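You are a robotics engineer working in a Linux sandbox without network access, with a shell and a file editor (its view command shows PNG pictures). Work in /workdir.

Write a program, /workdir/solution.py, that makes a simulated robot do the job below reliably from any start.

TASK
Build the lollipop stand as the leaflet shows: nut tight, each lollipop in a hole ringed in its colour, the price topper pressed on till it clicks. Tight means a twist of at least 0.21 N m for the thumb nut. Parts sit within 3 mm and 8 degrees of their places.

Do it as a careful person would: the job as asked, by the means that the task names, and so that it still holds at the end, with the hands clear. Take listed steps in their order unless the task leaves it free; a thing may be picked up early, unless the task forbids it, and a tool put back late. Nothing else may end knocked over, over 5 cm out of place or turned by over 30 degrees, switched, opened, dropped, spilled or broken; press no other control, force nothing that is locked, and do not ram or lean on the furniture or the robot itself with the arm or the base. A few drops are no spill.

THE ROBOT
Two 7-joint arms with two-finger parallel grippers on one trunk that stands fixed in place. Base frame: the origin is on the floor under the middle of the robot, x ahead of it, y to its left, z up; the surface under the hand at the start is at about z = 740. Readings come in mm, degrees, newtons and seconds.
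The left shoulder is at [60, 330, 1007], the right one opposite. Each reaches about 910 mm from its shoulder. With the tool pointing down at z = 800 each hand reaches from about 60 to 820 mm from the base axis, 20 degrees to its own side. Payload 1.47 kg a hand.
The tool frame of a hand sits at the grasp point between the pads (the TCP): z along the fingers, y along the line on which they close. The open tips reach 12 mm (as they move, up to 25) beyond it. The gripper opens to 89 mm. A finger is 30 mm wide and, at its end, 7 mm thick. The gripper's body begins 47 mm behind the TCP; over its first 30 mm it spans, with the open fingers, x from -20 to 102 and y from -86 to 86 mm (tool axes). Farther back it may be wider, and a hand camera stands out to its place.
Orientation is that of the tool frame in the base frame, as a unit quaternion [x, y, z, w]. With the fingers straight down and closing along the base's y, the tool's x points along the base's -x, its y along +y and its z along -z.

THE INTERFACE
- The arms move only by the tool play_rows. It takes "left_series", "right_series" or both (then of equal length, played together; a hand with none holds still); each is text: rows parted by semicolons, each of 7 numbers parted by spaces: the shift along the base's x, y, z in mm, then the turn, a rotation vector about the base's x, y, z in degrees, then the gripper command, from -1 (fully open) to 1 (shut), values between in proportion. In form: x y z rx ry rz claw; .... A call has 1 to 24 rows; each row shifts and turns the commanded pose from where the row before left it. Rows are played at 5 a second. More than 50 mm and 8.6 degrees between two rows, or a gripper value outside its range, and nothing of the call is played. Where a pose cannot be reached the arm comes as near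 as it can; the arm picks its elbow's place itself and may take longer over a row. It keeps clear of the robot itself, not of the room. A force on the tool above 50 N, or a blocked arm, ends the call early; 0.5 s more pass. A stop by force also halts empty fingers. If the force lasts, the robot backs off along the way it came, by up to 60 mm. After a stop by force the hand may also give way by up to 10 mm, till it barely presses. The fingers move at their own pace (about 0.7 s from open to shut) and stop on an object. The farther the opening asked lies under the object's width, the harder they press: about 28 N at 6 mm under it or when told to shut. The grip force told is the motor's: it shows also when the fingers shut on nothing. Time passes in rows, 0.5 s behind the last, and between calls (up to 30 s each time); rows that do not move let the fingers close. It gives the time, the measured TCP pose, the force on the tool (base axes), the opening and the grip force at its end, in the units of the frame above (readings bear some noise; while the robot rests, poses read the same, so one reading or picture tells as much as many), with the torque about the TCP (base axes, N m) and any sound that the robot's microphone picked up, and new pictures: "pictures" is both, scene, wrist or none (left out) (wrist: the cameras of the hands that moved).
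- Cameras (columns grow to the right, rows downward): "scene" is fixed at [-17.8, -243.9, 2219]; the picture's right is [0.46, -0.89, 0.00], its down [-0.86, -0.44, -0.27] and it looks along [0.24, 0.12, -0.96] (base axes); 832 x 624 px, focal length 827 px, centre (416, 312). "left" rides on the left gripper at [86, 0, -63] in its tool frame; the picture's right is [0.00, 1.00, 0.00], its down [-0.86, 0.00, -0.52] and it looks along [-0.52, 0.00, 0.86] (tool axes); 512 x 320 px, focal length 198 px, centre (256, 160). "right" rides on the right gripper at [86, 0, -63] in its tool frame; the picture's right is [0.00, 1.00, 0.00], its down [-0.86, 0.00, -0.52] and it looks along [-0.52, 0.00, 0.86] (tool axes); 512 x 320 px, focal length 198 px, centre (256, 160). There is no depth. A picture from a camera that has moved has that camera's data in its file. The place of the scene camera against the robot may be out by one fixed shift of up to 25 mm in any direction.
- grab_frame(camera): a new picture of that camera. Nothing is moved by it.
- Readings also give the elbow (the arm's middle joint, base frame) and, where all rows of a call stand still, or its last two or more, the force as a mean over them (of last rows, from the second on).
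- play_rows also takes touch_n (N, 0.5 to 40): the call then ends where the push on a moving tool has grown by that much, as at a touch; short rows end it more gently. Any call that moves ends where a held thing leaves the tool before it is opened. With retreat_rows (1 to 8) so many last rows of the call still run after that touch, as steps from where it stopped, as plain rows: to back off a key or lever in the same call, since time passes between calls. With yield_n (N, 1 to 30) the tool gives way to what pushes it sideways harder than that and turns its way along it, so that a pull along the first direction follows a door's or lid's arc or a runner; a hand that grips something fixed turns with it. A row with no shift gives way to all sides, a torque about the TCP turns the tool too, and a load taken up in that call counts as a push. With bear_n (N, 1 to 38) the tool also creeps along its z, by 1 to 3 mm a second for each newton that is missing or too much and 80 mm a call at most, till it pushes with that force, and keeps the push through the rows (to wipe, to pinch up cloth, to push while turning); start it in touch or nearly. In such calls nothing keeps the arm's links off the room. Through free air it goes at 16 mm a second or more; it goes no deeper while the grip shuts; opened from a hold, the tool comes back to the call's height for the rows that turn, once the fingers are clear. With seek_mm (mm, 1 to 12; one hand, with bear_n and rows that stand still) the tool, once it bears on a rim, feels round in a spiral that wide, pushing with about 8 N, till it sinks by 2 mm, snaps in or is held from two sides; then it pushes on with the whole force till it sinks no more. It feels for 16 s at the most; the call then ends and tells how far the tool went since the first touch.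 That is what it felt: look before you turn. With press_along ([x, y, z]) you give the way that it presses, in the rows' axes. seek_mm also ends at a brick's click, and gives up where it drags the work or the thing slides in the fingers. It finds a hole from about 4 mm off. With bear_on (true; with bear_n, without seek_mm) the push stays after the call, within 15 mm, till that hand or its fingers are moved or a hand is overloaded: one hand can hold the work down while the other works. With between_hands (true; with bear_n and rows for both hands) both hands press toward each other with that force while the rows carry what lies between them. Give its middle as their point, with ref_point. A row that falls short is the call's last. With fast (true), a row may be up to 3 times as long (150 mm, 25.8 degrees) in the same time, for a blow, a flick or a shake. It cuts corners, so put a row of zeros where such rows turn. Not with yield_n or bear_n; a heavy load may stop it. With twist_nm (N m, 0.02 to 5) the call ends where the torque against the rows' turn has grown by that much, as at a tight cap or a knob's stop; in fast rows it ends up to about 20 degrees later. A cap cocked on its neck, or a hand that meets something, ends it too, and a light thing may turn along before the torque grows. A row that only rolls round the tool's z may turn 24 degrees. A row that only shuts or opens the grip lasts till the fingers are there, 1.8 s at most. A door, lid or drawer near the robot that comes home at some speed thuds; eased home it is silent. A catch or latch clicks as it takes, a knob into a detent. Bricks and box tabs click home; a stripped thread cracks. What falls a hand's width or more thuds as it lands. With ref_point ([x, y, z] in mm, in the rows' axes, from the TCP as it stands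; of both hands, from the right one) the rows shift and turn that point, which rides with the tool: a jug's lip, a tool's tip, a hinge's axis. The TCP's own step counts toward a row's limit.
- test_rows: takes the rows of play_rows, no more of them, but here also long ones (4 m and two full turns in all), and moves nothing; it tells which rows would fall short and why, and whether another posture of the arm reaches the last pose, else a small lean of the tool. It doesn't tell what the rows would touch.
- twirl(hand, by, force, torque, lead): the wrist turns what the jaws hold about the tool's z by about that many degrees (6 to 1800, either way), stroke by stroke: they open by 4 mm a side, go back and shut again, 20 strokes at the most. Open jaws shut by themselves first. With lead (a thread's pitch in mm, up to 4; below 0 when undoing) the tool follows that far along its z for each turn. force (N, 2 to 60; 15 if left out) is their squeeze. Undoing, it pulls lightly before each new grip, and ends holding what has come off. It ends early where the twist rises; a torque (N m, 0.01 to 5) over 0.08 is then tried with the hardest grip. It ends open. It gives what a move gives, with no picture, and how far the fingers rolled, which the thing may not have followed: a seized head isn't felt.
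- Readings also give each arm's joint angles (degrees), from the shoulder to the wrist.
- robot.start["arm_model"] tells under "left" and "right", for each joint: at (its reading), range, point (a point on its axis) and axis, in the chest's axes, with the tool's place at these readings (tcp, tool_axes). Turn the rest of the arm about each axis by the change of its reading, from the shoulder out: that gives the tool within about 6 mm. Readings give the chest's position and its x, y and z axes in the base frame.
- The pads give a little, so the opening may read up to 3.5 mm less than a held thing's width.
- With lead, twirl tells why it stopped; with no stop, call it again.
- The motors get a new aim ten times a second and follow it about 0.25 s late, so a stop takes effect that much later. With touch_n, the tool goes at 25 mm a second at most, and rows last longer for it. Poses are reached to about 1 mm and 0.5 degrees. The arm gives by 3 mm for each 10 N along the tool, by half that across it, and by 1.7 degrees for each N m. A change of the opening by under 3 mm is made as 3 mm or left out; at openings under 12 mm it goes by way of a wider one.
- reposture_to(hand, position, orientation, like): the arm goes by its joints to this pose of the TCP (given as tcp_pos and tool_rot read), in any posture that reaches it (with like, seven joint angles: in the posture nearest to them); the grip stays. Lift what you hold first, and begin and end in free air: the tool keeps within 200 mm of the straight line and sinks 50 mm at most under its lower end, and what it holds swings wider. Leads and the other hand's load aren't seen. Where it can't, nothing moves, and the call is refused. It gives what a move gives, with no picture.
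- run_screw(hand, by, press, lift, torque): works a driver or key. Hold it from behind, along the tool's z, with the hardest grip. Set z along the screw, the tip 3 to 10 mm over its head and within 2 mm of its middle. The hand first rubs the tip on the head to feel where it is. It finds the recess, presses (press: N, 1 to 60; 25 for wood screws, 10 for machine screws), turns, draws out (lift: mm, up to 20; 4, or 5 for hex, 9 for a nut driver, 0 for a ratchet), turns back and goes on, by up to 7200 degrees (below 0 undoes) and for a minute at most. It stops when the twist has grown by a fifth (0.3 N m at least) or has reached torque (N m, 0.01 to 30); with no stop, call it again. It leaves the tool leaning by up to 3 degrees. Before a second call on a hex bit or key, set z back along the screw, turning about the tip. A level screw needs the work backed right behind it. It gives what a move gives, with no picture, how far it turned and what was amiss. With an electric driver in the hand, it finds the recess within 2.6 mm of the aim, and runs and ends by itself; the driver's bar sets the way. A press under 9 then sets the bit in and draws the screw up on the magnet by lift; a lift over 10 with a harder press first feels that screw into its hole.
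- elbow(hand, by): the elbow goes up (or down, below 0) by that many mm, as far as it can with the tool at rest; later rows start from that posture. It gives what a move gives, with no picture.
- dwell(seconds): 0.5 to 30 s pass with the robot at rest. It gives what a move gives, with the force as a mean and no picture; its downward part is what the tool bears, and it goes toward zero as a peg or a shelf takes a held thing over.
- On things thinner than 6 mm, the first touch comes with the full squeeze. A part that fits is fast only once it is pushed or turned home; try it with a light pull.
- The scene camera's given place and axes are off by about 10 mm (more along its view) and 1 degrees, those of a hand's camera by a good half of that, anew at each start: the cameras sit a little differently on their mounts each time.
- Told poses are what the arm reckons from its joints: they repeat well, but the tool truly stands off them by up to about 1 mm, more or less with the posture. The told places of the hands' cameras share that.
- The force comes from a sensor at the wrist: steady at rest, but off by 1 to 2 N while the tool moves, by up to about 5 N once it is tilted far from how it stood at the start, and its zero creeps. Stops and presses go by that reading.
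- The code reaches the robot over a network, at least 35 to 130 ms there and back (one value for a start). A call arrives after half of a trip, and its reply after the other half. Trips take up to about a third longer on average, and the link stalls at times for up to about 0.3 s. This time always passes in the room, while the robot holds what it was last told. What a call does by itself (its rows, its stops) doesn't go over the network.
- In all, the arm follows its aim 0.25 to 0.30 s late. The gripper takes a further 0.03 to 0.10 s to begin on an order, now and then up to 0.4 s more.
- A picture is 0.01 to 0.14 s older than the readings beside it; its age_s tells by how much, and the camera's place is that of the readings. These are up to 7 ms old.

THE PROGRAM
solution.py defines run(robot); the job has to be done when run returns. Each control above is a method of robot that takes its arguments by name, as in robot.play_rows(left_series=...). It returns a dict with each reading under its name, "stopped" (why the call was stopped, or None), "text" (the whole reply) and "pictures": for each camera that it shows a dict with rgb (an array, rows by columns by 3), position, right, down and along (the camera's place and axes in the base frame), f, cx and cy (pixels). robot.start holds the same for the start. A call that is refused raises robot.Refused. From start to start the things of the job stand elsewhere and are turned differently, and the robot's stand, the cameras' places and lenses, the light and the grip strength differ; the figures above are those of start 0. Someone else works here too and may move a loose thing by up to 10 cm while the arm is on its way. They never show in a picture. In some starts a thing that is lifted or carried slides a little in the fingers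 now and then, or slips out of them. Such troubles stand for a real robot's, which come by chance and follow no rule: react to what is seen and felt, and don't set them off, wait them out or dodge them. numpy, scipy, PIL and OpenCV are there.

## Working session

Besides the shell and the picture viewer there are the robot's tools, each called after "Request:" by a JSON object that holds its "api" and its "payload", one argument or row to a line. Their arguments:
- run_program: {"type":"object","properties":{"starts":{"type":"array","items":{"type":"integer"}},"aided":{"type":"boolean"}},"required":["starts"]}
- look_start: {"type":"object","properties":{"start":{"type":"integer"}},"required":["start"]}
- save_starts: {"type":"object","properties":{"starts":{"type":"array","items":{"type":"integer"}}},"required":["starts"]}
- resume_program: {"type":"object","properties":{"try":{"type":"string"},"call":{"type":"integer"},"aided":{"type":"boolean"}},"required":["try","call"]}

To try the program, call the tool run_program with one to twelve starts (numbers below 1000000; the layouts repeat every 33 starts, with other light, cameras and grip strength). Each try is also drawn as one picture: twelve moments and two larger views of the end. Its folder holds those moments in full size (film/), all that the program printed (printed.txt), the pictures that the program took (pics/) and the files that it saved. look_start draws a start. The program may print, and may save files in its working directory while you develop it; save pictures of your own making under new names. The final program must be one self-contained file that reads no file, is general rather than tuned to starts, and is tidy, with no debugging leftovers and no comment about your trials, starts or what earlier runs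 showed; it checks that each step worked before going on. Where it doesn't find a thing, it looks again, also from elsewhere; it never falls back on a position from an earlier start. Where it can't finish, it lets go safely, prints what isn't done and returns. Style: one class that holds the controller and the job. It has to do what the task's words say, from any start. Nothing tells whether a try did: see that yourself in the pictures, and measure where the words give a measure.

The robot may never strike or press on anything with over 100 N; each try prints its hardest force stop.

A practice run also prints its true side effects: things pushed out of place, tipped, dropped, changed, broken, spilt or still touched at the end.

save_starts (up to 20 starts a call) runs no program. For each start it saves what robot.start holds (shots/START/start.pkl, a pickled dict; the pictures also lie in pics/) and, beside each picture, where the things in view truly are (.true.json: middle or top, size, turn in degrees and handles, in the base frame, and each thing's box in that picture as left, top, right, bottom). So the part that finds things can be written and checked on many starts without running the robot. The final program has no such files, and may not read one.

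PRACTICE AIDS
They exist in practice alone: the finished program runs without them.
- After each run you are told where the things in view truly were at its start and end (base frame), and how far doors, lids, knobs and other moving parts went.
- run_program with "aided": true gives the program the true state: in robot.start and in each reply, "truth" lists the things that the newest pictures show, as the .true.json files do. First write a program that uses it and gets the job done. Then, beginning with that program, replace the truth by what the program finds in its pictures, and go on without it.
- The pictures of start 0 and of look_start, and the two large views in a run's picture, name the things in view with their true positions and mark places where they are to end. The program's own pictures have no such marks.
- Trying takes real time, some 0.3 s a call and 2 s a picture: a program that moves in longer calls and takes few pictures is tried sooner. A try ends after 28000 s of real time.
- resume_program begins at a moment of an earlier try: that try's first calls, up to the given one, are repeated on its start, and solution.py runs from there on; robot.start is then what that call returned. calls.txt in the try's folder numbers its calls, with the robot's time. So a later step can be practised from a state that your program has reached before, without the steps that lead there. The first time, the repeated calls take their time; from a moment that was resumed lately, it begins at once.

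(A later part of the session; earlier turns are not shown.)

```bash
cd /workdir; cat build.sh; wc -l src/*.py; cat src/a_geometry.py src/b_models.py
```

```text
#!/bin/bash
# build.sh [dev]: joins the sources into solution.py; with 'dev', adds the logging shim
cd /workdir; cat src/*.py > solution.py
[ "$1" = dev ] && echo "exec(open('/workdir/dev/shim.py').read())" >> solution.py
python -m py_compile solution.py && wc -l solution.py
  137 src/a_geometry.py
  184 src/b_models.py
  207 src/c_vision.py
  229 src/d_detect.py
  320 src/e_planning.py
  187 src/m_motion.py
  121 src/n_seeing.py
  114 src/o_handling.py
  320 src/p_job.py
 1819 total
"""Builds the lollipop stand: threads the parts on the post, tightens the nut,
stands each lollipop in a hole of its colour and presses the price topper on.

Lengths are in mm and angles in degrees; places are in the robot's base frame.
"""
from types import SimpleNamespace

import cv2
import numpy as np
from scipy.spatial import cKDTree
from scipy.spatial.transform import Rotation

HANDS = ("left", "right")
OTHER = {"left": "right", "right": "left"}
SIDE = {"left": 1.0, "right": -1.0}
EX, EY, UP = np.eye(3)
DOWN = np.diag([-1.0, 1.0, -1.0])
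FULL_GAP = 88.8


# ---------------------------------------------------------------- geometry

def vec(*values):
    return np.array(values, float)


def norm(v):
    return np.linalg.norm(v, axis=-1)


def unit(v):
    v = np.asarray(v, float)
    return v / np.maximum(norm(v), 1e-9)[..., None]


def heading(angle):
    """The level unit vector(s) at this azimuth."""
    a = np.radians(angle)
    return np.stack([np.cos(a), np.sin(a), np.zeros_like(a)], -1)


def azimuth(v):
    return np.degrees(np.arctan2(v[..., 1], v[..., 0]))


def wrap(angle, period=360.0):
    return (angle + period / 2) % period - period / 2


def turn(rotvec):
    return Rotation.from_rotvec(rotvec, degrees=True).as_matrix()


def rotvec(matrix):
    return Rotation.from_matrix(matrix).as_rotvec(degrees=True)


def swing(a, b):
    """The shortest rotation that takes direction a to direction b."""
    axis = np.cross(a, b)
    return turn(unit(axis) * np.degrees(np.arctan2(norm(axis), a @ b)))


def frame(z, x):
    """The axes with this z, and with an x as near as may be to the given one."""
    z = unit(z)
    y = unit(np.cross(z, x))
    return np.stack([np.cross(y, z), y, z], -1)


def across(axis):
    """Two unit vectors square to an axis and to each other."""
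    return frame(axis, EX if abs(axis[0]) < 0.8 else EY).T[:2]


def tool_axes(yaw, lean=0.0):
    """The tool pointing down with its camera looking toward yaw; a lean above 0 lowers the camera."""
    return turn(yaw * UP) @ turn(-lean * EY) @ DOWN


# -------------------------------------------------------------- kinematics

def arm_from_model(model, chest, chest_axes):
    return SimpleNamespace(
        at=np.radians(model["at"]),
        points=np.array(model["point"]) @ chest_axes + chest,
        axes=unit(np.array(model["axis"]) @ chest_axes),
        tcp=np.array(model["tcp"]) @ chest_axes + chest,
        tool=Rotation.from_matrix((np.array(model["tool_axes"]) @ chest_axes).T).as_matrix())


def forward(arm, joints):
    """Tool places, tool axes, joint points and joint axes for rows of joint angles (radians)."""
    rot, shift = np.tile(np.eye(3), (len(joints), 1, 1)), np.zeros((len(joints), 3))
    points, axes = [], []
    for k, (point, axis) in enumerate(zip(arm.points, arm.axes)):
        points.append(rot @ point + shift)
        axes.append(rot @ axis)
        skew = np.cross(np.eye(3), axis)
        angle = (joints[:, k] - arm.at[k])[:, None, None]
        rot = rot @ (np.eye(3) + np.sin(angle) * skew + (1 - np.cos(angle)) * skew @ skew)
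        shift = points[-1] - rot @ point
    return rot @ arm.tcp + shift, rot @ arm.tool, np.stack(points, 1), np.stack(axes, 1)


def postures(arm, places, rots):
    """Elbow-up joint angles (degrees) for tool poses, and a cost for each: inf where out of reach."""
    places, rots = np.reshape(places, (-1, 3)), np.reshape(rots, (-1, 3, 3))
    sense = np.sign(arm.axes[0, 2])
    bearing = azimuth(places - 200 * rots[:, :, 2] - arm.points[0])
    roll = wrap(bearing - azimuth(rots[:, :, 0] + np.cross(rots[:, :, 1], -UP)))
    joints = np.tile(vec(0, 15, 0, 105, 0, 60, 0), (len(places), 1))
    joints[:, 0], joints[:, 6] = sense * bearing, sense * roll
    joints = np.radians(joints)
    free = [0, 1, 3, 4, 5, 6]
    for _ in range(24):
        place, rot, points, axes = forward(arm, joints)
        error = np.hstack([(places - place) / 300, np.radians(rotvec(rots @ rot.transpose(0, 2, 1)))])
        if np.abs(error).max() < 1e-3:
            break
        jac = np.concatenate([np.cross(axes, place[:, None] - points) / 300, axes], 2)[:, free]
        step = np.linalg.solve(jac @ jac.transpose(0, 2, 1) + 2e-3 * np.eye(6), jac @ error[..., None])[..., 0]
        joints[:, free] += step / np.maximum(1, np.abs(step).max(1) / 0.4)[:, None]
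    joints = wrap(np.degrees(joints))
    elbow, twist, bend, roll = joints[:, 3], np.abs(joints[:, 4]), joints[:, 5], np.abs(joints[:, 6])
    strain = np.stack([(roll - 100) / 25, (50 - elbow) / 25, (elbow - 155) / 15, (30 - bend) / 15,
                       (twist - 75) / 30, (bend - 130) / 20], 1)
    cost = (np.maximum(strain, 0) ** 2).sum(1)
    unfit = (norm(error) > 5e-3) | (roll > 135) | (elbow < 22) | (elbow > 174) | (bend < 10) | (twist > 125)
    return joints, np.where(unfit, np.inf, cost)


def split_rotation(rot):
    """A tool orientation as the lean of its z from straight down (a rotation vector) and its yaw."""
    lean = swing(-UP, rot[:, 2])
    return rotvec(lean), azimuth(-(lean.T @ rot)[:, 0])



# ------------------------------------------------------------------ shapes

def polygon(radius, sides=None):
    """The corners of a regular polygon round a circle, with a flat toward x."""
    sides = sides or 4 * int(np.clip(radius / 2.2, 5, 18))
    return heading((np.arange(sides) + 0.5) * 360 / sides) * radius / np.cos(np.pi / sides)


def oblong(length, width):
    return polygon(0.5, 4) * vec(length, width, 0)


def prism_edges(corners, low, high, spacing, bevel=(0, 0)):
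    """Points on a convex prism's edges, with the edge's direction and the normals of the faces that meet there.

    A bevel cuts the top edge back by its width and height."""
    rims = [corners + low * UP, corners + (high - bevel[1]) * UP]
    if bevel[0]:
        rims.append(corners - bevel[0] * unit(corners) + high * UP)
    sides = np.roll(corners, -1, 0) - corners
    walls = [unit(np.cross(sides, upper - lower + 1e-3 * UP)) for lower, upper in zip(rims, rims[1:])]
    faces = [np.tile(-UP, (len(corners), 1)), *walls, np.tile(UP, (len(corners), 1))]
    lines = [line for k, rim in enumerate(rims) for line in zip(rim, np.roll(rim, -1, 0), faces[k], faces[k + 1])]
    if high - low > 3:
        lines += [line for k, wall in enumerate(walls) for line in zip(*rims[k:k + 2], wall, np.roll(wall, 1, 0))]
    rows = []
    for a, b, face, other in lines:
        count = max(1, round(norm(b - a) / spacing))
        rows += [(a + (k + 0.5) / count * (b - a), unit(b - a), face, other) for k in range(count)]
    return np.array(rows).transpose(1, 0, 2)


def prism(tone, corners, low, high, at=(0, 0, 0), axes=np.eye(3), spacing=3.0, bevel=(0, 0), trust=1.0):
    """A part of a model: a convex outline drawn out along the z of some axes."""
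    edges = prism_edges(corners, low, high, spacing, bevel) @ axes.T
    edges[0] += at
    return SimpleNamespace(tone=tone, trust=trust, edges=lambda eye: edges)


def spot(tone, radius, z, at=(0, 0, 0), trust=1.0):
    """A part of a model: a level disc."""
    return prism(tone, polygon(radius), z, z, at, trust=trust)


def ball(tone, radius):
    """A part of a model: a sphere round the origin."""
    circle = prism_edges(polygon(radius, 36), 0, 0, 5)

    def edges(eye):
        nearness = (radius / norm(eye)) ** 2
        facing = circle @ np.vstack([across(unit(eye)), unit(eye)])
        facing[0] = facing[0] * np.sqrt(1 - nearness) + nearness * eye
        return facing
    return SimpleNamespace(tone=tone, trust=1.0, edges=edges)


def beads(points, radius=0.0):
    """Points with a radius each; solids are sets of these."""
    points = np.reshape(points, (-1, 3))
    return np.c_[points, np.full(len(points), radius)]


def rod(start, end, radius):
    return beads(np.linspace(start, end, int(norm(np.subtract(end, start)) / 3) + 2), radius)


def drum(radius, low, high, step=5.0):
    """Beads on the wall and the top of an upright cylinder."""
    hoops = [(radius, z) for z in np.linspace(low, high, int((high - low) / 8) + 2)]
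    hoops += [(r, high) for r in np.arange(radius - 1.4 * step, 0, -1.4 * step)]
    return beads(np.concatenate([r * heading(np.linspace(0, 360, int(6.3 * r / step) + 3)) + z * UP for r, z in hoops]))


def slab(length, width, z, step=5.0):
    """Beads on a level rectangle."""
    x, y = (np.linspace(-size / 2, size / 2, int(size / step) + 2) for size in (length, width))
    return beads(np.stack(np.meshgrid(x, y, z), -1))


def placed(solid, place, rot=np.eye(3)):
    return np.c_[solid[:, :3] @ rot.T + place, solid[:, 3]]


def box_corners(low, high):
    return np.stack(np.meshgrid(*zip(low, high)), -1).reshape(-1, 3)


# -------------------------------------------------------------- the things

TABLE = 740.0
COLOURS = ("red", "green", "yellow")
LYING = (*COLOURS, "topper")
HEAD, STICK, HOLE_DEPTH = 12.5, 82.5, 12.5
RESTING = -np.degrees(np.arcsin((HEAD - 2) / (STICK - 2)))
STUD, POST_TOP = 163.0, 176.0
SIGN = 70.0
RINGS = {"large tier": [(COLOURS[k % 2], 80 * heading(45.0 * k) + 16 * UP) for k in range(8)],
         "small tier": [("yellow", 42 * heading(45.0 + 90 * k) + 16 * UP) for k in range(4)]}
FACING_Y = turn(-90 * EX)
LEANING = turn(18 * EY)

# How far a fit may move a thing: along x, y and z, and about them.
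ROUND = vec(30, 30, 0.05, 0.02, 0.02, 0.02)
FLAT = vec(30, 30, 0.05, 0.02, 0.02, 20)
LOOSE = vec(30, 30, 30, 30, 30, 30)
ROLLING = vec(30, 30, 10, 0.02, 0.02, 0.02)


def tier(name, radius, height):
    parts = [prism("wood", polygon(radius + 0.5), -1, 16, spacing=8, trust=0.02)]
    parts += [spot(colour, 9.25, 0, at) for colour, at in RINGS[name]]
    return parts, np.r_[drum(radius, 0, 16), drum(16, 16, height)], FLAT


def lollipop(colour):
    return [ball(colour, HEAD - 0.7)], np.r_[beads(0 * UP, HEAD), rod(15 * UP, 20 * UP, 5), rod(24 * UP, 80.5 * UP, 2)], ROLLING


# Each kind's parts as they look, its solid, and its slack. Upright things have their origin on the table,
# a lollipop in its head with z along the stick, the topper in its socket's mouth with z toward the sign.
MODELS = {
    "foot": ([prism("red", polygon(67.5), 0, 9, spacing=6)],
             np.r_[drum(68, 0, 13), rod(16 * UP, 128 * UP, 7), rod(128 * UP, 172 * UP, 4.5)], ROUND),
    "large tier": tier("large tier", 92, 42),
    "small tier": tier("small tier", 56, 38),
    "block": ([prism("wood", oblong(310, 95), 0, 23, spacing=8, trust=0.1)]
              + [prism("dark", oblong(4.5, 4.5), 23, 23, (x, y, 0), trust=0.5)
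                 for x in np.arange(-137.5, 140, 55) for y in (-30, 30)],
              np.r_[slab(310, 95, 23), slab(310, 95, 12, 7)], FLAT),
    "peg block": ([prism("wood", oblong(58.5, 58.5), 0, 11, trust=0.1)],
                  np.r_[slab(58.5, 58.5, 11), rod(14 * UP, 21 * UP, 4)], FLAT),
    "leaflet": ([prism("pale", oblong(1, 416), 0, 310, axes=LEANING, spacing=12, trust=0.01),
                 prism("pale", oblong(185, 416), 0, 1, (92, 0, 0), spacing=12, trust=0.01)],
                placed(slab(320, 420, 0, 12) + vec(-160, 0, 0, 2), 0 * UP, LEANING @ turn(90 * EY)), FLAT),
    "topper": ([prism("yellow", polygon(12.5, 28), 0, 14, bevel=(2, 2)), prism("yellow", polygon(4), 16, 41),
                prism("yellow", polygon(28.2), -2.2, 2.2, SIGN * UP, FACING_Y)],
               np.r_[drum(12.5, 0, 14), rod(14 * UP, 42 * UP, 4), placed(drum(26, 0, 0) + vec(0, 0, 0, 2.3), SIGN * UP, FACING_Y)],
               LOOSE),
    "spacer": ([prism("red", polygon(15), 0, 22), spot("dark", 7.7, 22)], drum(15, 0, 22), ROUND),
    "collar": ([spot("pale", 16, 9), spot("dark", 4.3, 9)], drum(16, 0, 9), ROUND),
    "nut": ([prism("black", polygon(14.7), 0, 14)], drum(15, 0, 14), ROUND),
    **{colour: lollipop(colour) for colour in COLOURS},
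}


def make_thing(kind, place, rot=np.eye(3), views=()):
    parts, solid, slack = MODELS[kind]
    return SimpleNamespace(kind=kind, place=np.array(place, float), rot=rot, parts=parts, solid=solid, slack=slack,
                           views=list(views), sighted=0, support=0.0, stick=1.0)


def altered(thing, **changes):
    return SimpleNamespace(**{**vars(thing), **changes})


def solid_of(things):
    return np.concatenate([np.zeros((0, 4))] + [placed(t.solid, t.place, t.rot) for t in things])


# ------------------------------------------------------------- the gripper

FINGER_BOXES = 8
CAMERA = vec(86, 0, -63)
MOUNT_SLACK = vec(5, 5, 12, 0.6, 0.6, 0.6)


def tip_reach(gap):
    """How far the finger tips stand out beyond the TCP."""
    return np.interp(gap, [0, 20, 35, 50, 70, FULL_GAP], [25, 25, 24, 22, 18, 12])


def gripper_boxes(gap):
    """Boxes round the gripper, in the tool frame, each as its low and its high corner."""
    inner, tip = gap / 2, tip_reach(gap)
    finger = [((-15, inner, tip - 12), (15, inner + 7, tip)),
              ((-15, inner, tip - 34), (15, inner + 13.5, tip - 12)),
              ((-16, inner, tip - 52), (16, inner + 24, tip - 34)),
              ((-19, inner, -75), (19, min(inner + 52, 86), tip - 52))]
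    mirrored = [((low[0], -high[1], low[2]), (high[0], -low[1], high[2])) for low, high in finger]
    body = [((-21, -53, -80), (36, 53, -47)), ((-30, -55, -115), (38, 55, -80)), ((-45, -55, -260), (45, 55, -115)),
            ((-58, -17, -119), (-30, 17, -81)), ((36, -17, -125), (90, 17, -85)), ((71, -18, -97), (113, 18, -60))]
    return np.array(finger + mirrored + body, float)
```

```bash
cd /workdir; cat src/e_planning.py src/m_motion.py
```

```text
# ---------------------------------------------------------------- planning

HOVER = 75.0
HUB = 18.0


def compose(pose, local):
    return pose[0] + pose[1] @ local[0], pose[1] @ local[1]


def inverse(pose):
    return -pose[0] @ pose[1], pose[1].T


def pose_of(thing):
    return thing.place, thing.rot


def put(thing, pose):
    return altered(thing, place=pose[0], rot=pose[1])


def raised(pose, height):
    return pose[0] + height * UP, pose[1]


def backed(pose, distance):
    return pose[0] - distance * pose[1][:, 2], pose[1]


def clearance(pose, gap, solid):
    """How far the gripper keeps from a solid, up to 30 mm."""
    local = (solid[:, :3] - pose[0]) @ pose[1]
    near = np.all((local > vec(-95, -120, -295)) & (local < vec(150, 120, 65)), 1)
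    low, high = gripper_boxes(gap).transpose(1, 0, 2)
    outside = np.maximum(np.maximum(low - local[near, None], local[near, None] - high), 0)
    return np.min(norm(outside) - solid[near, 3:], initial=30.0)


def arm_clearance(arm, joints, solid):
    """How far the forearm and the wrist keep from a solid, for each row of joint angles."""
    place, rot, points, _ = forward(arm, np.radians(joints))
    tall = solid[solid[:, 2] > TABLE + 90]
    if not len(tall):
        return np.full(len(joints), np.inf)
    bones = np.concatenate([np.linspace(points[:, 3], points[:, 5], 9), np.linspace(points[:, 5], place - 200 * rot[:, :, 2], 4)])
    return cKDTree(tall[:, :3]).query(bones)[0].min(0) - 62


def gripper_corners(gap):
    return np.concatenate([box_corners(low, high) for low, high in gripper_boxes(gap)])


def gripper_solid(pose, gap):
    points = [np.stack(np.meshgrid(*(np.linspace(a, b, int((b - a) / 12) + 2) for a, b in zip(low, high))), -1).reshape(-1, 3)
              for low, high in gripper_boxes(gap)]
    return placed(beads(np.concatenate(points)), *pose)


def above(pose, gaps, floor):
    """The pose, raised as far as it takes to keep the gripper over a floor at these openings."""
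    lowest = pose[0][2] + min((gripper_corners(gap) @ pose[1][2]).min() for gap in gaps)
    return raised(pose, max(floor - lowest, 0.0))


def tightness(room, wanted=8.0, least=1.5):
    """The cost of having only so much room."""
    return np.where(room < least, np.inf, 6 * (np.maximum(wanted - room, 0) / wanted) ** 2)


def reach_costs(arm, poses, solid, lift=0.0):
    """What it costs an arm to take each of some poses, and to stand that much higher."""
    places, rots = (np.array(part) for part in zip(*poses))
    joints, costs = postures(arm, places, rots)
    able = np.flatnonzero(np.isfinite(costs))
    if len(able):
        costs[able] += tightness(arm_clearance(arm, joints[able], solid), 30, 5)
        if lift:
            costs[able] = np.maximum(costs[able], postures(arm, places[able] + lift * UP, rots[able])[1])
    return costs


def descent_room(pose, opening, width, solid):
    """The least room that the gripper has as it comes straight down to a pose and closes."""
    solid = solid[norm(solid[:, :2] - pose[0][:2]) < 300]
    room = min(clearance(pose, gap, solid) for gap in (opening, (opening + width) / 2, width))
    for height in (8, 18, 30, 50, 75, 110, 150):
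        if room > 0 and pose[0][2] + height < solid[:, 2].max(initial=0) + 60:
            room = min(room, clearance(raised(pose, height), opening, solid))
    return room


def make_grasp(pose, opening, width, cost, **more):
    return SimpleNamespace(pose=pose, opening=opening, width=width, cost=cost, **more)


def upright_grip(kind, place, yaw, lean):
    """The tool's pose round an upright part whose origin is at a place."""
    rot = tool_axes(yaw, lean)
    floor = place[2] + {"large tier": HUB, "small tier": HUB, "foot": 112}.get(kind, 0) + 2
    pad = vec(max(lean / 3, -8) if lean <= 0 else 1, 0, 24)
    return above((vec(place[0], place[1], floor - 20) - rot @ pad, rot), [30], floor)


def upright_grasps(thing, leans):
    width = 32.0 if thing.kind in ("large tier", "small tier", "collar") else 29.7
    return [make_grasp(upright_grip(thing.kind, thing.place, yaw, lean), opening, width, cost + 0.5 * rank, yaw=yaw, lean=lean)
            for rank, lean in enumerate(leans) for yaw in range(0, 360, 10) for opening, cost in ((50, 0), (40, 1.5))]


def post_grasps(foot):
    yaws = azimuth(foot.rot[:, 0]) + np.arange(0, 360, 90)
    return [make_grasp(upright_grip("foot", foot.place, yaw, lean), 45, 10, abs(lean) / 15)
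            for yaw in yaws for lean in (0, -12, 12)] + \
           [make_grasp(compose(upright_grip("foot", foot.place, yaw, lean), (-12 * UP, np.eye(3))), 45, 10, 3)
            for yaw in yaws for lean in (-28, 28)]


def crosswise_poses(thing, along, depth, gaps):
    """Tool poses, each with a cost, that close across a lying thing's axis at a point along it."""
    way = thing.rot[:, 2]
    for yaw in azimuth(way) + vec(0, 180):
        for lean in (0, 12, -12, 24, -24, 36, -36):
            for roll in (0, 8, -8, 16, -16):
                rot = turn(roll * way) @ tool_axes(yaw, lean)
                pose = above((thing.place + along * way - (25 - depth) * rot[:, 2], rot), gaps, TABLE + 1.5)
                yield pose, (np.degrees(np.arcsin(way @ rot[:, 2])) / 22) ** 2 + (lean / 30) ** 2 + (roll / 10) ** 2


def stick_grasps(thing):
    grasps, own = [], placed(thing.solid[:4], *pose_of(thing))
    stick = thing.place + np.arange(25, STICK)[:, None] * thing.rot[:, 2]
    for along, dear in ((43, 0.0), (53, 0.6), (63, 1.5)):
        for opening, depth, narrow in ((26, 14, 0.0), (16, 9, 2.0)):
            for pose, cost in crosswise_poses(thing, along, depth, (opening, 4)):
                local = (stick - pose[0]) @ pose[1]
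                bite = np.sum((np.abs(local[:, 0]) < 14) & (local[:, 2] < 23))
                if bite >= 10 and np.abs(local[int(along) - 25, 1]) < opening / 2 - 4.5 and clearance(pose, 4, own) > 0.5:
                    grasps.append(make_grasp(pose, opening, 4.0, cost + dear + narrow + (28 - bite) / 8))
    return grasps


def head_grasps(thing):
    grasps = []
    for yaw in azimuth(thing.rot[:, 2]) + np.array([0, 15, -15, 30, -30])[:, None] + vec(0, 180):
        for side in yaw:
            for lean in (0, 15, -15, 30, -30, 45, -45):
                for roll in (0, 15, -15, 28, -28):
                    rot = tool_axes(side, lean) @ turn(roll * EX)
                    pose = above((thing.place - 15 * rot[:, 2], rot), (38, 25), TABLE + 1.5)
                    x, y, z = (thing.place - pose[0]) @ rot
                    if z < 21 and abs(x) < 9 and abs(y) < 3:
                        grasps.append(make_grasp(pose, 38, 2 * HEAD, 2 + (lean / 30) ** 2 + (roll / 15) ** 2))
    return grasps


def socket_grasps(thing):
    sign = placed(thing.solid[thing.solid[:, 2] > 40], *pose_of(thing))
    return [make_grasp(pose, opening, 25.0, cost + narrow) for opening, narrow in ((44, 0.0), (35, 1.5))
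            for pose, cost in crosswise_poses(thing, 7, 11, (opening, 25))
            if ((thing.place + 7 * thing.rot[:, 2] - pose[0]) @ pose[1])[2] < 21 and clearance(pose, 25, sign) > 4]


def all_grasps(thing):
    """Every way of taking a thing that serves to move it."""
    if thing.kind in COLOURS:
        return stick_grasps(thing) + head_grasps(thing)
    if thing.kind == "topper":
        return socket_grasps(thing)
    return post_grasps(thing) if thing.kind == "foot" else upright_grasps(thing, (0, -12, 15, -24, 30, -35, 42))


def best_grasp(arms, grasps, solid, sequel=lambda hand, grasp: (0.0, None), limit=np.inf):
    """The cheapest grasp that a hand can reach and has room for, or None.

    The sequel gives the cost of what follows a grasp, and the plan for it."""
    if not grasps:
        return None
    options = [(cost + grasp.cost, hand, grasp) for hand, arm in arms.items()
               for cost, grasp in zip(reach_costs(arm, [g.pose for g in grasps], solid, HOVER), grasps)]
    best = None
    for cost, hand, grasp in sorted(options, key=lambda option: option[0]):
        if cost >= limit:
            break
        later, plan = sequel(hand, grasp)
        if cost + later < limit:
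            cost += later + tightness(descent_room(grasp.pose, grasp.opening, grasp.width, solid))
            if cost < limit:
                best, limit = altered(grasp, hand=hand, cost=float(cost), plan=plan), cost
    return best


def delivery_costs(arm, poses, gap, solid, lift):
    """What it costs an arm to bring a thing down to each of some tool poses and to open there."""
    costs = reach_costs(arm, poses, solid, lift)
    for k in np.flatnonzero(np.isfinite(costs)):
        costs[k] += tightness(min(clearance(raised(poses[k], height), gap, solid) for height in (0, 25)))
    return costs


def blindness(poses, targets, solid):
    """The cost of how nearly the view from each tool pose's camera to its target is blocked."""
    eyes = np.array([place + rot @ CAMERA for place, rot in poses])
    rays = targets + np.arange(30, 150, 5.0)[:, None, None] * unit(eyes - targets)
    away, nearest = cKDTree(solid[:, :3]).query(rays)
    return tightness((away - solid[nearest, 3]).min(0), 18, 9)


def axial_grip(kind, lean):
    """A lollipop's or the topper's pose in the hand that sets it upright with this lean of the tool."""
    rot = turn(lean * EY)
    if kind == "topper":
        return 10 * UP + SIGN * rot[:, 2], rot @ turn(180 * EY)
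    return 15 * UP, rot


def taking_poses(kind, giving, lean):
    """The poses in which the second hand may take a thing from the first; all in the thing's frame."""
    if kind == "topper":
        turns = [np.eye(3), turn(180 * UP)]
    else:
        turns = [frame(UP, giving[1][:, 2])]
    return [compose((0 * UP, rot), inverse(axial_grip(kind, lean))) for rot in turns]


def passing_room(giving, opening, taking):
    """The room between two grippers that hold one thing, as the second comes on and the first opens."""
    first = gripper_solid(giving, opening)
    return min(clearance(backed(taking, distance), 45, first) for distance in (0, 30))


def meeting(arms, giver, held, taking, solid):
    """The giving hand's pose at which both arms meet most easily, low over a free part of the table."""
    taker, taking = OTHER[giver], compose(pose_of(held), taking)
    pair = frame(UP + taking[1][:, 2], UP - taking[1][:, 2])
    options = [(vec(x, y, z), skew) for x in (340, 400, 460, 520) for y in range(-250, 301, 50)
               for z in (860, 910, 970, 1040) for skew in (0, 25, -25)]
    rots = {skew: frame(-UP, heading(skew - 90 * SIDE[giver])) @ pair.T for skew in (0, 25, -25)}
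    poses = [(middle - rots[skew] @ held.place, rots[skew]) for middle, skew in options]
    costs = np.array([(z - 860) / 90 + ((x - 460) / 80) ** 2 + (y / 300) ** 2 + abs(skew) / 40 for (x, y, z), skew in options])
    costs += reach_costs(arms[giver], poses, solid) + reach_costs(arms[taker], [compose(p, taking) for p in poses], solid)
    tree, best, limit = cKDTree(solid[:, :3]), None, np.inf
    for k in np.argsort(costs):
        if costs[k] >= limit:
            break
        carried = solid_of([put(held, compose(poses[k], pose_of(held)))])[:, :3]
        tools = [poses[k], compose(poses[k], taking)]
        room = min(tree.query(carried)[0].min() - 20, *(clearance(tool, 45, solid) for tool in tools),
                   *(tool[0][2] + (gripper_corners(45) @ tool[1][2]).min() - TABLE for tool in tools))
        under = solid[norm(solid[:, :2] - options[k][0][:2]) < 70, 2].max(initial=TABLE) - TABLE
        cost = costs[k] + tightness(room, 30, 12) + min(under / 25, 3)
        if cost < limit:
            best, limit = poses[k], cost
    return best


def at_rest(thing):
    """A thing as it lies once it is let go on the bare table."""
    way, lying = thing.rot[:, 2], thing.kind in LYING
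    rot = swing(way, directions(azimuth(way), RESTING)[0] if lying else UP) @ thing.rot
    return put(thing, (vec(*thing.place[:2], TABLE + HEAD * lying), rot))


def setting_down(held, tool, gap):
    """The tool's height and axes at which what it holds comes nearest to rest on the table."""
    rots = [swing(tool[1] @ held.rot[:, 2], UP) @ tool[1]]
    if held.kind in LYING:
        rots = [tool_axes(0, lean) for lean in sorted(range(-69, 46, 3), key=abs)]
    load, options = solid_of([held]), []
    for rank, rot in enumerate(rots):
        heights = load[:, :3] @ rot[2]
        lowest = min((heights - load[:, 3]).min(), (gripper_corners(min(gap, held.width)) @ rot[2]).min() - 0.5)
        options.append((heights.mean() - lowest + 0.1 * rank, TABLE - lowest, rot))
    return min(options, key=lambda option: option[0])[1:]


def free_spot(arms, hand, users, held, tool, gap, solid, keep_off):
    """The tool's pose that lays a held thing on a free part of the table, where the users' hands reach it well."""
    height, rot = setting_down(held, tool, gap)
    body = placed(solid_of([held]), 0 * UP, rot)
    middle = (body[:, :3].min(0) + body[:, :3].max(0)) / 2 * vec(1, 1, 0)
    size = norm(body[:, :2] - middle[:2]).max()
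    spots = grid_points(vec(330 + min(size, 70), -480), vec(700, 700), 20, height).reshape(-1, 3)
    costs = tightness(cKDTree(solid[:, :2]).query(spots[:, :2])[0] - size, 60, 10) + norm(spots - tool[0]) / 400
    if keep_off is not None:
        costs += tightness(norm(spots[:, :2] - keep_off[:2]) - size - 92, 110, 30)
    for user in users:
        far = norm(spots[:, :2] - arms[user].points[0, :2])
        costs += (np.maximum(far - 560, 0) / 70) ** 2 + (np.maximum(330 - far, 0) / 60) ** 2 + 30 * (far > 690)
    best, limit = None, np.inf
    for k in np.argsort(costs)[:200]:
        if costs[k] < limit:
            poses = [(spots[k] - spin @ middle, spin @ rot) for spin in turn(np.arange(0, 360, 20.0)[:, None] * UP)]
            total = costs[k] + delivery_costs(arms[hand], poses, gap, solid, HOVER)
            if total.min() < limit:
                best, limit = poses[total.argmin()], total.min()
    return best


def viewpoints(arm, target, distance, count, solid):
    """Tool poses, in the order to take them, from which the hand's camera looks at a target from several sides."""
    options = [(yaw, lean) for lean in (0, -15, -30) for yaw in range(0, 360, 10)]
    poses = []
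    for yaw, lean in options:
        rot = tool_axes(yaw, lean)
        aside = 25 * (-1) ** (yaw // 10)
        poses.append((target - rot @ (CAMERA + aside * EY + distance * vec(-0.52, 0, 0.86)), rot))
    yaws, leans = np.array(options).T
    costs = 3 * reach_costs(arm, poses, solid) - leans / 10
    for k in np.flatnonzero(np.isfinite(costs)):
        costs[k] += tightness(clearance(poses[k], FULL_GAP, solid), 25, 12)
    chosen = []
    while len(chosen) < count and np.isfinite(costs.min()):
        chosen.append(costs.argmin())
        apart_by = yaws - yaws[chosen[-1]]
        costs += 5 * np.exp(-(wrap(apart_by) / 45) ** 2) + 1.5 * np.exp(-(wrap(apart_by, 90) / 12) ** 2)
        costs[chosen[-1]] = np.inf
    return sorted((poses[k] for k in chosen), key=lambda pose: postures(arm, *pose)[0][0, 6])


# ----------------------------------------------------------------- the job

# The parts in the leaflet's order, each with its seat's height over the table and the tool's leans that clear the post.
COLUMN = (("spacer", 16, (35, 39)), ("large tier", 38, (30, 34)), ("spacer", 80, (22, 28)),
          ("small tier", 102, (0, -12, 12)), ("collar", 140, (0, -10, 10)), ("nut", 149, (0,)))
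TAPER = (110, 137)
PITCH, TIGHT = 1.25, 0.3
GAUGES = ("foot", "large tier", "small tier")
# Passes over the table: x, the cameras' yaw, and the left hand's y at each stop; the right hand keeps 600 from it.
SURVEYS = (((470, 235, (100, 290, 480)), (570, 120, (560, 370, 180))),
           ((340, 130, (520, 340, 160)), (450, 200, (60, 240, 420))),
           ((380, 180, (110, 330, 550)), (600, 170, (460, 290, 120))))


class Setback(Exception):
    """A step has failed in a way that a fresh look may mend."""


class StandBuilder:
    """The controller of both arms, and the job."""

    def __init__(self, robot):
        self.robot = robot
        self.state = dict(robot.start)
        chest, chest_axes = np.array(self.state["chest position"]), np.array(self.state["chest axes"])
        self.arms = {h: arm_from_model(robot.start["arm_model"][h], chest, chest_axes) for h in HANDS}
        self.aim = {h: self.pose(h) for h in HANDS}
        self.gap = dict.fromkeys(HANDS, FULL_GAP)
        self.held = dict.fromkeys(HANDS)
        self.mounts = {h: np.zeros(6) for h in HANDS}
        self.balance = {}
        self.references = []
        self.loose = []
        self.stack = []
        self.planted = {}
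        self.sighted = set()
        self.tight = self.clicked = False

    # ------------------------------------------------------------ controller

    def pose(self, hand):
        return np.array(self.state[f"{hand}_tcp_pos"]), Rotation.from_quat(self.state[f"{hand}_tool_rot"]).as_matrix()

    def force(self, hand):
        return np.array(self.state[f"{hand}_ft_force"])

    def opening(self, hand):
        return self.state[f"{hand}_finger_gap"]

    def call(self, control, **options):
        reply = getattr(self.robot, control)(**options)
        self.state.update(reply)
        return reply

    def steps(self, hand, path, step, sweep):
        """Cuts a path of poses into steps of at most step mm and sweep degrees; gives the pose after each."""
        poses = [self.aim[hand]]
        for place, rot in path:
            start, start_rot = poses[-1]
            spin = rotvec(rot @ start_rot.T)
            count = max(1, int(np.ceil(max(norm(place - start) / step, norm(spin) / sweep))))
            poses += [(start + s * (place - start), turn(s * spin) @ start_rot) for s in np.arange(1, count + 1) / count]
        return poses[1:]

    def rows(self, hand, poses):
        claw = 1 - 2 * self.gap[hand] / FULL_GAP
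        rows = [np.r_[b[0] - a[0], rotvec(b[1] @ a[1].T), claw] for a, b in zip([self.aim[hand], *poses], poses)]
        return "; ".join(" ".join(f"{value:.4f}" for value in row) for row in rows)

    def play(self, paths, step=48.0, sweep=8.4, rest=0, look=False, **options):
        """Plays a path of poses for each hand named. Gives why it was stopped, if it was."""
        series = {h: self.steps(h, path, step, sweep) for h, path in paths.items()}
        length = max(len(poses) for poses in series.values()) + max(rest, look)
        for first in range(0, length, 24):
            part = {h: (poses + poses[-1:] * length)[first:min(first + 24, length)] for h, poses in series.items()}
            texts = {f"{h}_series": self.rows(h, poses) for h, poses in part.items()}
            pictures = "wrist" if look and first + 24 >= length else "none"
            stopped = self.call("play_rows", pictures=pictures, **texts, **options)["stopped"]
            for hand, poses in part.items():
                self.aim[hand] = self.commanded(hand, poses, stopped, options)
            if stopped:
                return stopped
        return None

    def commanded(self, hand, poses, stopped, options):
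        """The pose that the next rows will start from."""
        place, rot = self.pose(hand)
        if "bear_n" in options or stopped and "on the row's line" not in stopped:
            return place, rot
        if stopped:
            start, way = self.aim[hand][0], unit(poses[-1][0] - self.aim[hand][0])
            return start + way * ((place - start) @ way), min(poses, key=lambda pose: norm(pose[0] - place))[1]
        astray = norm(place - poses[-1][0]) > 6 or norm(rotvec(rot @ poses[-1][1].T)) > 4
        return (place, rot) if astray else poses[-1]

    def move(self, hand, pose=None, **options):
        """Moves a hand in a straight line."""
        return self.play({hand: [pose or self.aim[hand]]}, **options)

    def shift(self, hand, by, **options):
        return self.move(hand, (self.aim[hand][0] + by, self.aim[hand][1]), **options)

    def grip(self, hand, gap, **options):
        """Drives the fingers to an opening, and waits for them."""
        self.gap[hand] = float(np.clip(gap, 0, FULL_GAP))
        self.move(hand, **options)

    def settle(self, hand, pose, point=0 * UP):
        """Moves a hand to a pose, and corrects it till a point of the tool truly stands plumb with its place."""
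        self.move(hand, pose, step=12, rest=1)
        for _ in range(2):
            error = (compose(pose, (point, np.eye(3)))[0] - compose(self.pose(hand), (point, np.eye(3)))[0]) * vec(1, 1, 0)
            if norm(error) < 0.7:
                break
            self.shift(hand, 0.65 * error, rest=1)

    def route(self, hand, pose, height=0.0, inset=0.0, bulge=0.0):
        """A path to a pose that turns the wrist the way round which its joints allow.

        It keeps to a height but for an inset at each end, and bulges toward the robot."""
        (start, start_rot), (place, rot) = self.aim[hand], pose
        arm, now = self.arms[hand], np.array(self.state[f"{hand}_joint angles"])
        between = forward(arm, np.radians(np.linspace(now, postures(arm, place, rot)[0][0], 12)))[1]
        yaws = np.unwrap([split_rotation(r)[1] for r in [start_rot, *between, rot]], period=360)
        first, last = np.r_[split_rotation(start_rot)[0], yaws[0]], np.r_[split_rotation(rot)[0], yaws[-1]]
        count = int(np.ceil(max((norm(place - start) + 2 * bulge) / 45, norm(last - first) / 8, 1 + 3 * (inset > 0))))
        path = []
        for s in np.linspace(0, 1, count + 1):
            point, angles = start + s * (place - start) - bulge * np.sin(np.pi * s) * EX, first + s * (last - first)
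            point[2] += max(height - point[2], 0) * (min(1, s / inset, (1 - s) / inset) if inset else 1)
            path.append((point, turn(angles[:3]) @ tool_axes(angles[3])))
        return path[int(path[0][0][2] < start[2] + 0.5):] + [pose] * int(path[-1][0][2] > place[2] + 0.5)

    def room_along(self, hand, poses, solid, tree):
        """The room that a hand, its arm and its load have at each of some poses; and which poses are out of reach."""
        joints, costs = postures(self.arms[hand], *(np.array(part) for part in zip(*poses)))
        gaps = {self.gap[hand], self.opening(hand)} if self.held[hand] is None else {self.opening(hand)}
        room = np.array([min(clearance(pose, gap, solid) for gap in gaps) for pose in poses])
        if self.held[hand] is not None:
            load = solid_of([self.held[hand]])
            load = load[::len(load) // 150 + 1]
            for k, pose in enumerate(poses):
                body = placed(load, *pose)
                away, nearest = tree.query(body[:, :3])
                room[k] = min(room[k], (np.minimum(away - solid[nearest, 3], body[:, 2] - TABLE) - body[:, 3]).min())
        able = np.isfinite(costs)
        return np.minimum(room, np.where(able, arm_clearance(self.arms[hand], joints, solid), np.inf)), ~able

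    def travel(self, hand, pose, **options):
        """Takes a hand to a pose by the lowest way that is free."""
        other = OTHER[hand]
        solid = np.r_[self.solid(), gripper_solid(self.pose(other), self.opening(other)),
                      solid_of([self.carried(other)] if self.held[other] is not None else [])]
        tree = cKDTree(solid[:, :3])
        wanted = min(18, self.room_along(hand, [self.aim[hand], pose], solid, tree)[0].min() - 1)
        low = min(self.aim[hand][0][2], pose[0][2])
        ways = [(0, 0, 0)] + [(height, inset, bulge) for bulge in (0, 110) for height in range(880, 1200, 55)
                              for inset in (0.3, 0) if height > low]
        best, limit = None, np.inf
        for rank, way in enumerate(ways):
            if 0.1 * rank >= limit:
                break
            path = self.route(hand, pose, *way)
            room, beyond = self.room_along(hand, self.steps(hand, path, 24, 9), solid, tree)
            cost = 0.1 * rank + 0.3 * beyond.sum() + max(wanted - room.min(), 0) * 0.5
            if cost < limit and room.min() > min(wanted, 3):
                best, limit = path, cost
        if best is None:
            raise Setback(f"the {hand} hand finds no free way")
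        stopped = self.play({hand: best}, **options)
        self.check_load(hand)
        if not stopped and 0.1 < norm(self.aim[hand][0] - pose[0]) < 60:
            stopped = self.move(hand, pose, **options)
        if stopped or norm(self.pose(hand)[0] - pose[0]) > 6:
            raise Setback(f"the {hand} hand did not get where it was sent ({stopped})")

    def park(self, hand):
        """Takes a hand out of the other's way."""
        pose = vec(340, 460 * SIDE[hand], 1030), tool_axes(180 + 20 * SIDE[hand])
        if norm(self.aim[hand][0] - pose[0]) > 10:
            self.travel(hand, pose)
            if abs(self.state[f"{hand}_joint angles"][2]) > 25:
                self.call("reposture_to", hand=hand, position=pose[0].tolist(), like=postures(self.arms[hand], *pose)[0][0].tolist(),
                          orientation=Rotation.from_matrix(pose[1]).as_quat().tolist())
                self.aim[hand] = self.pose(hand)
```

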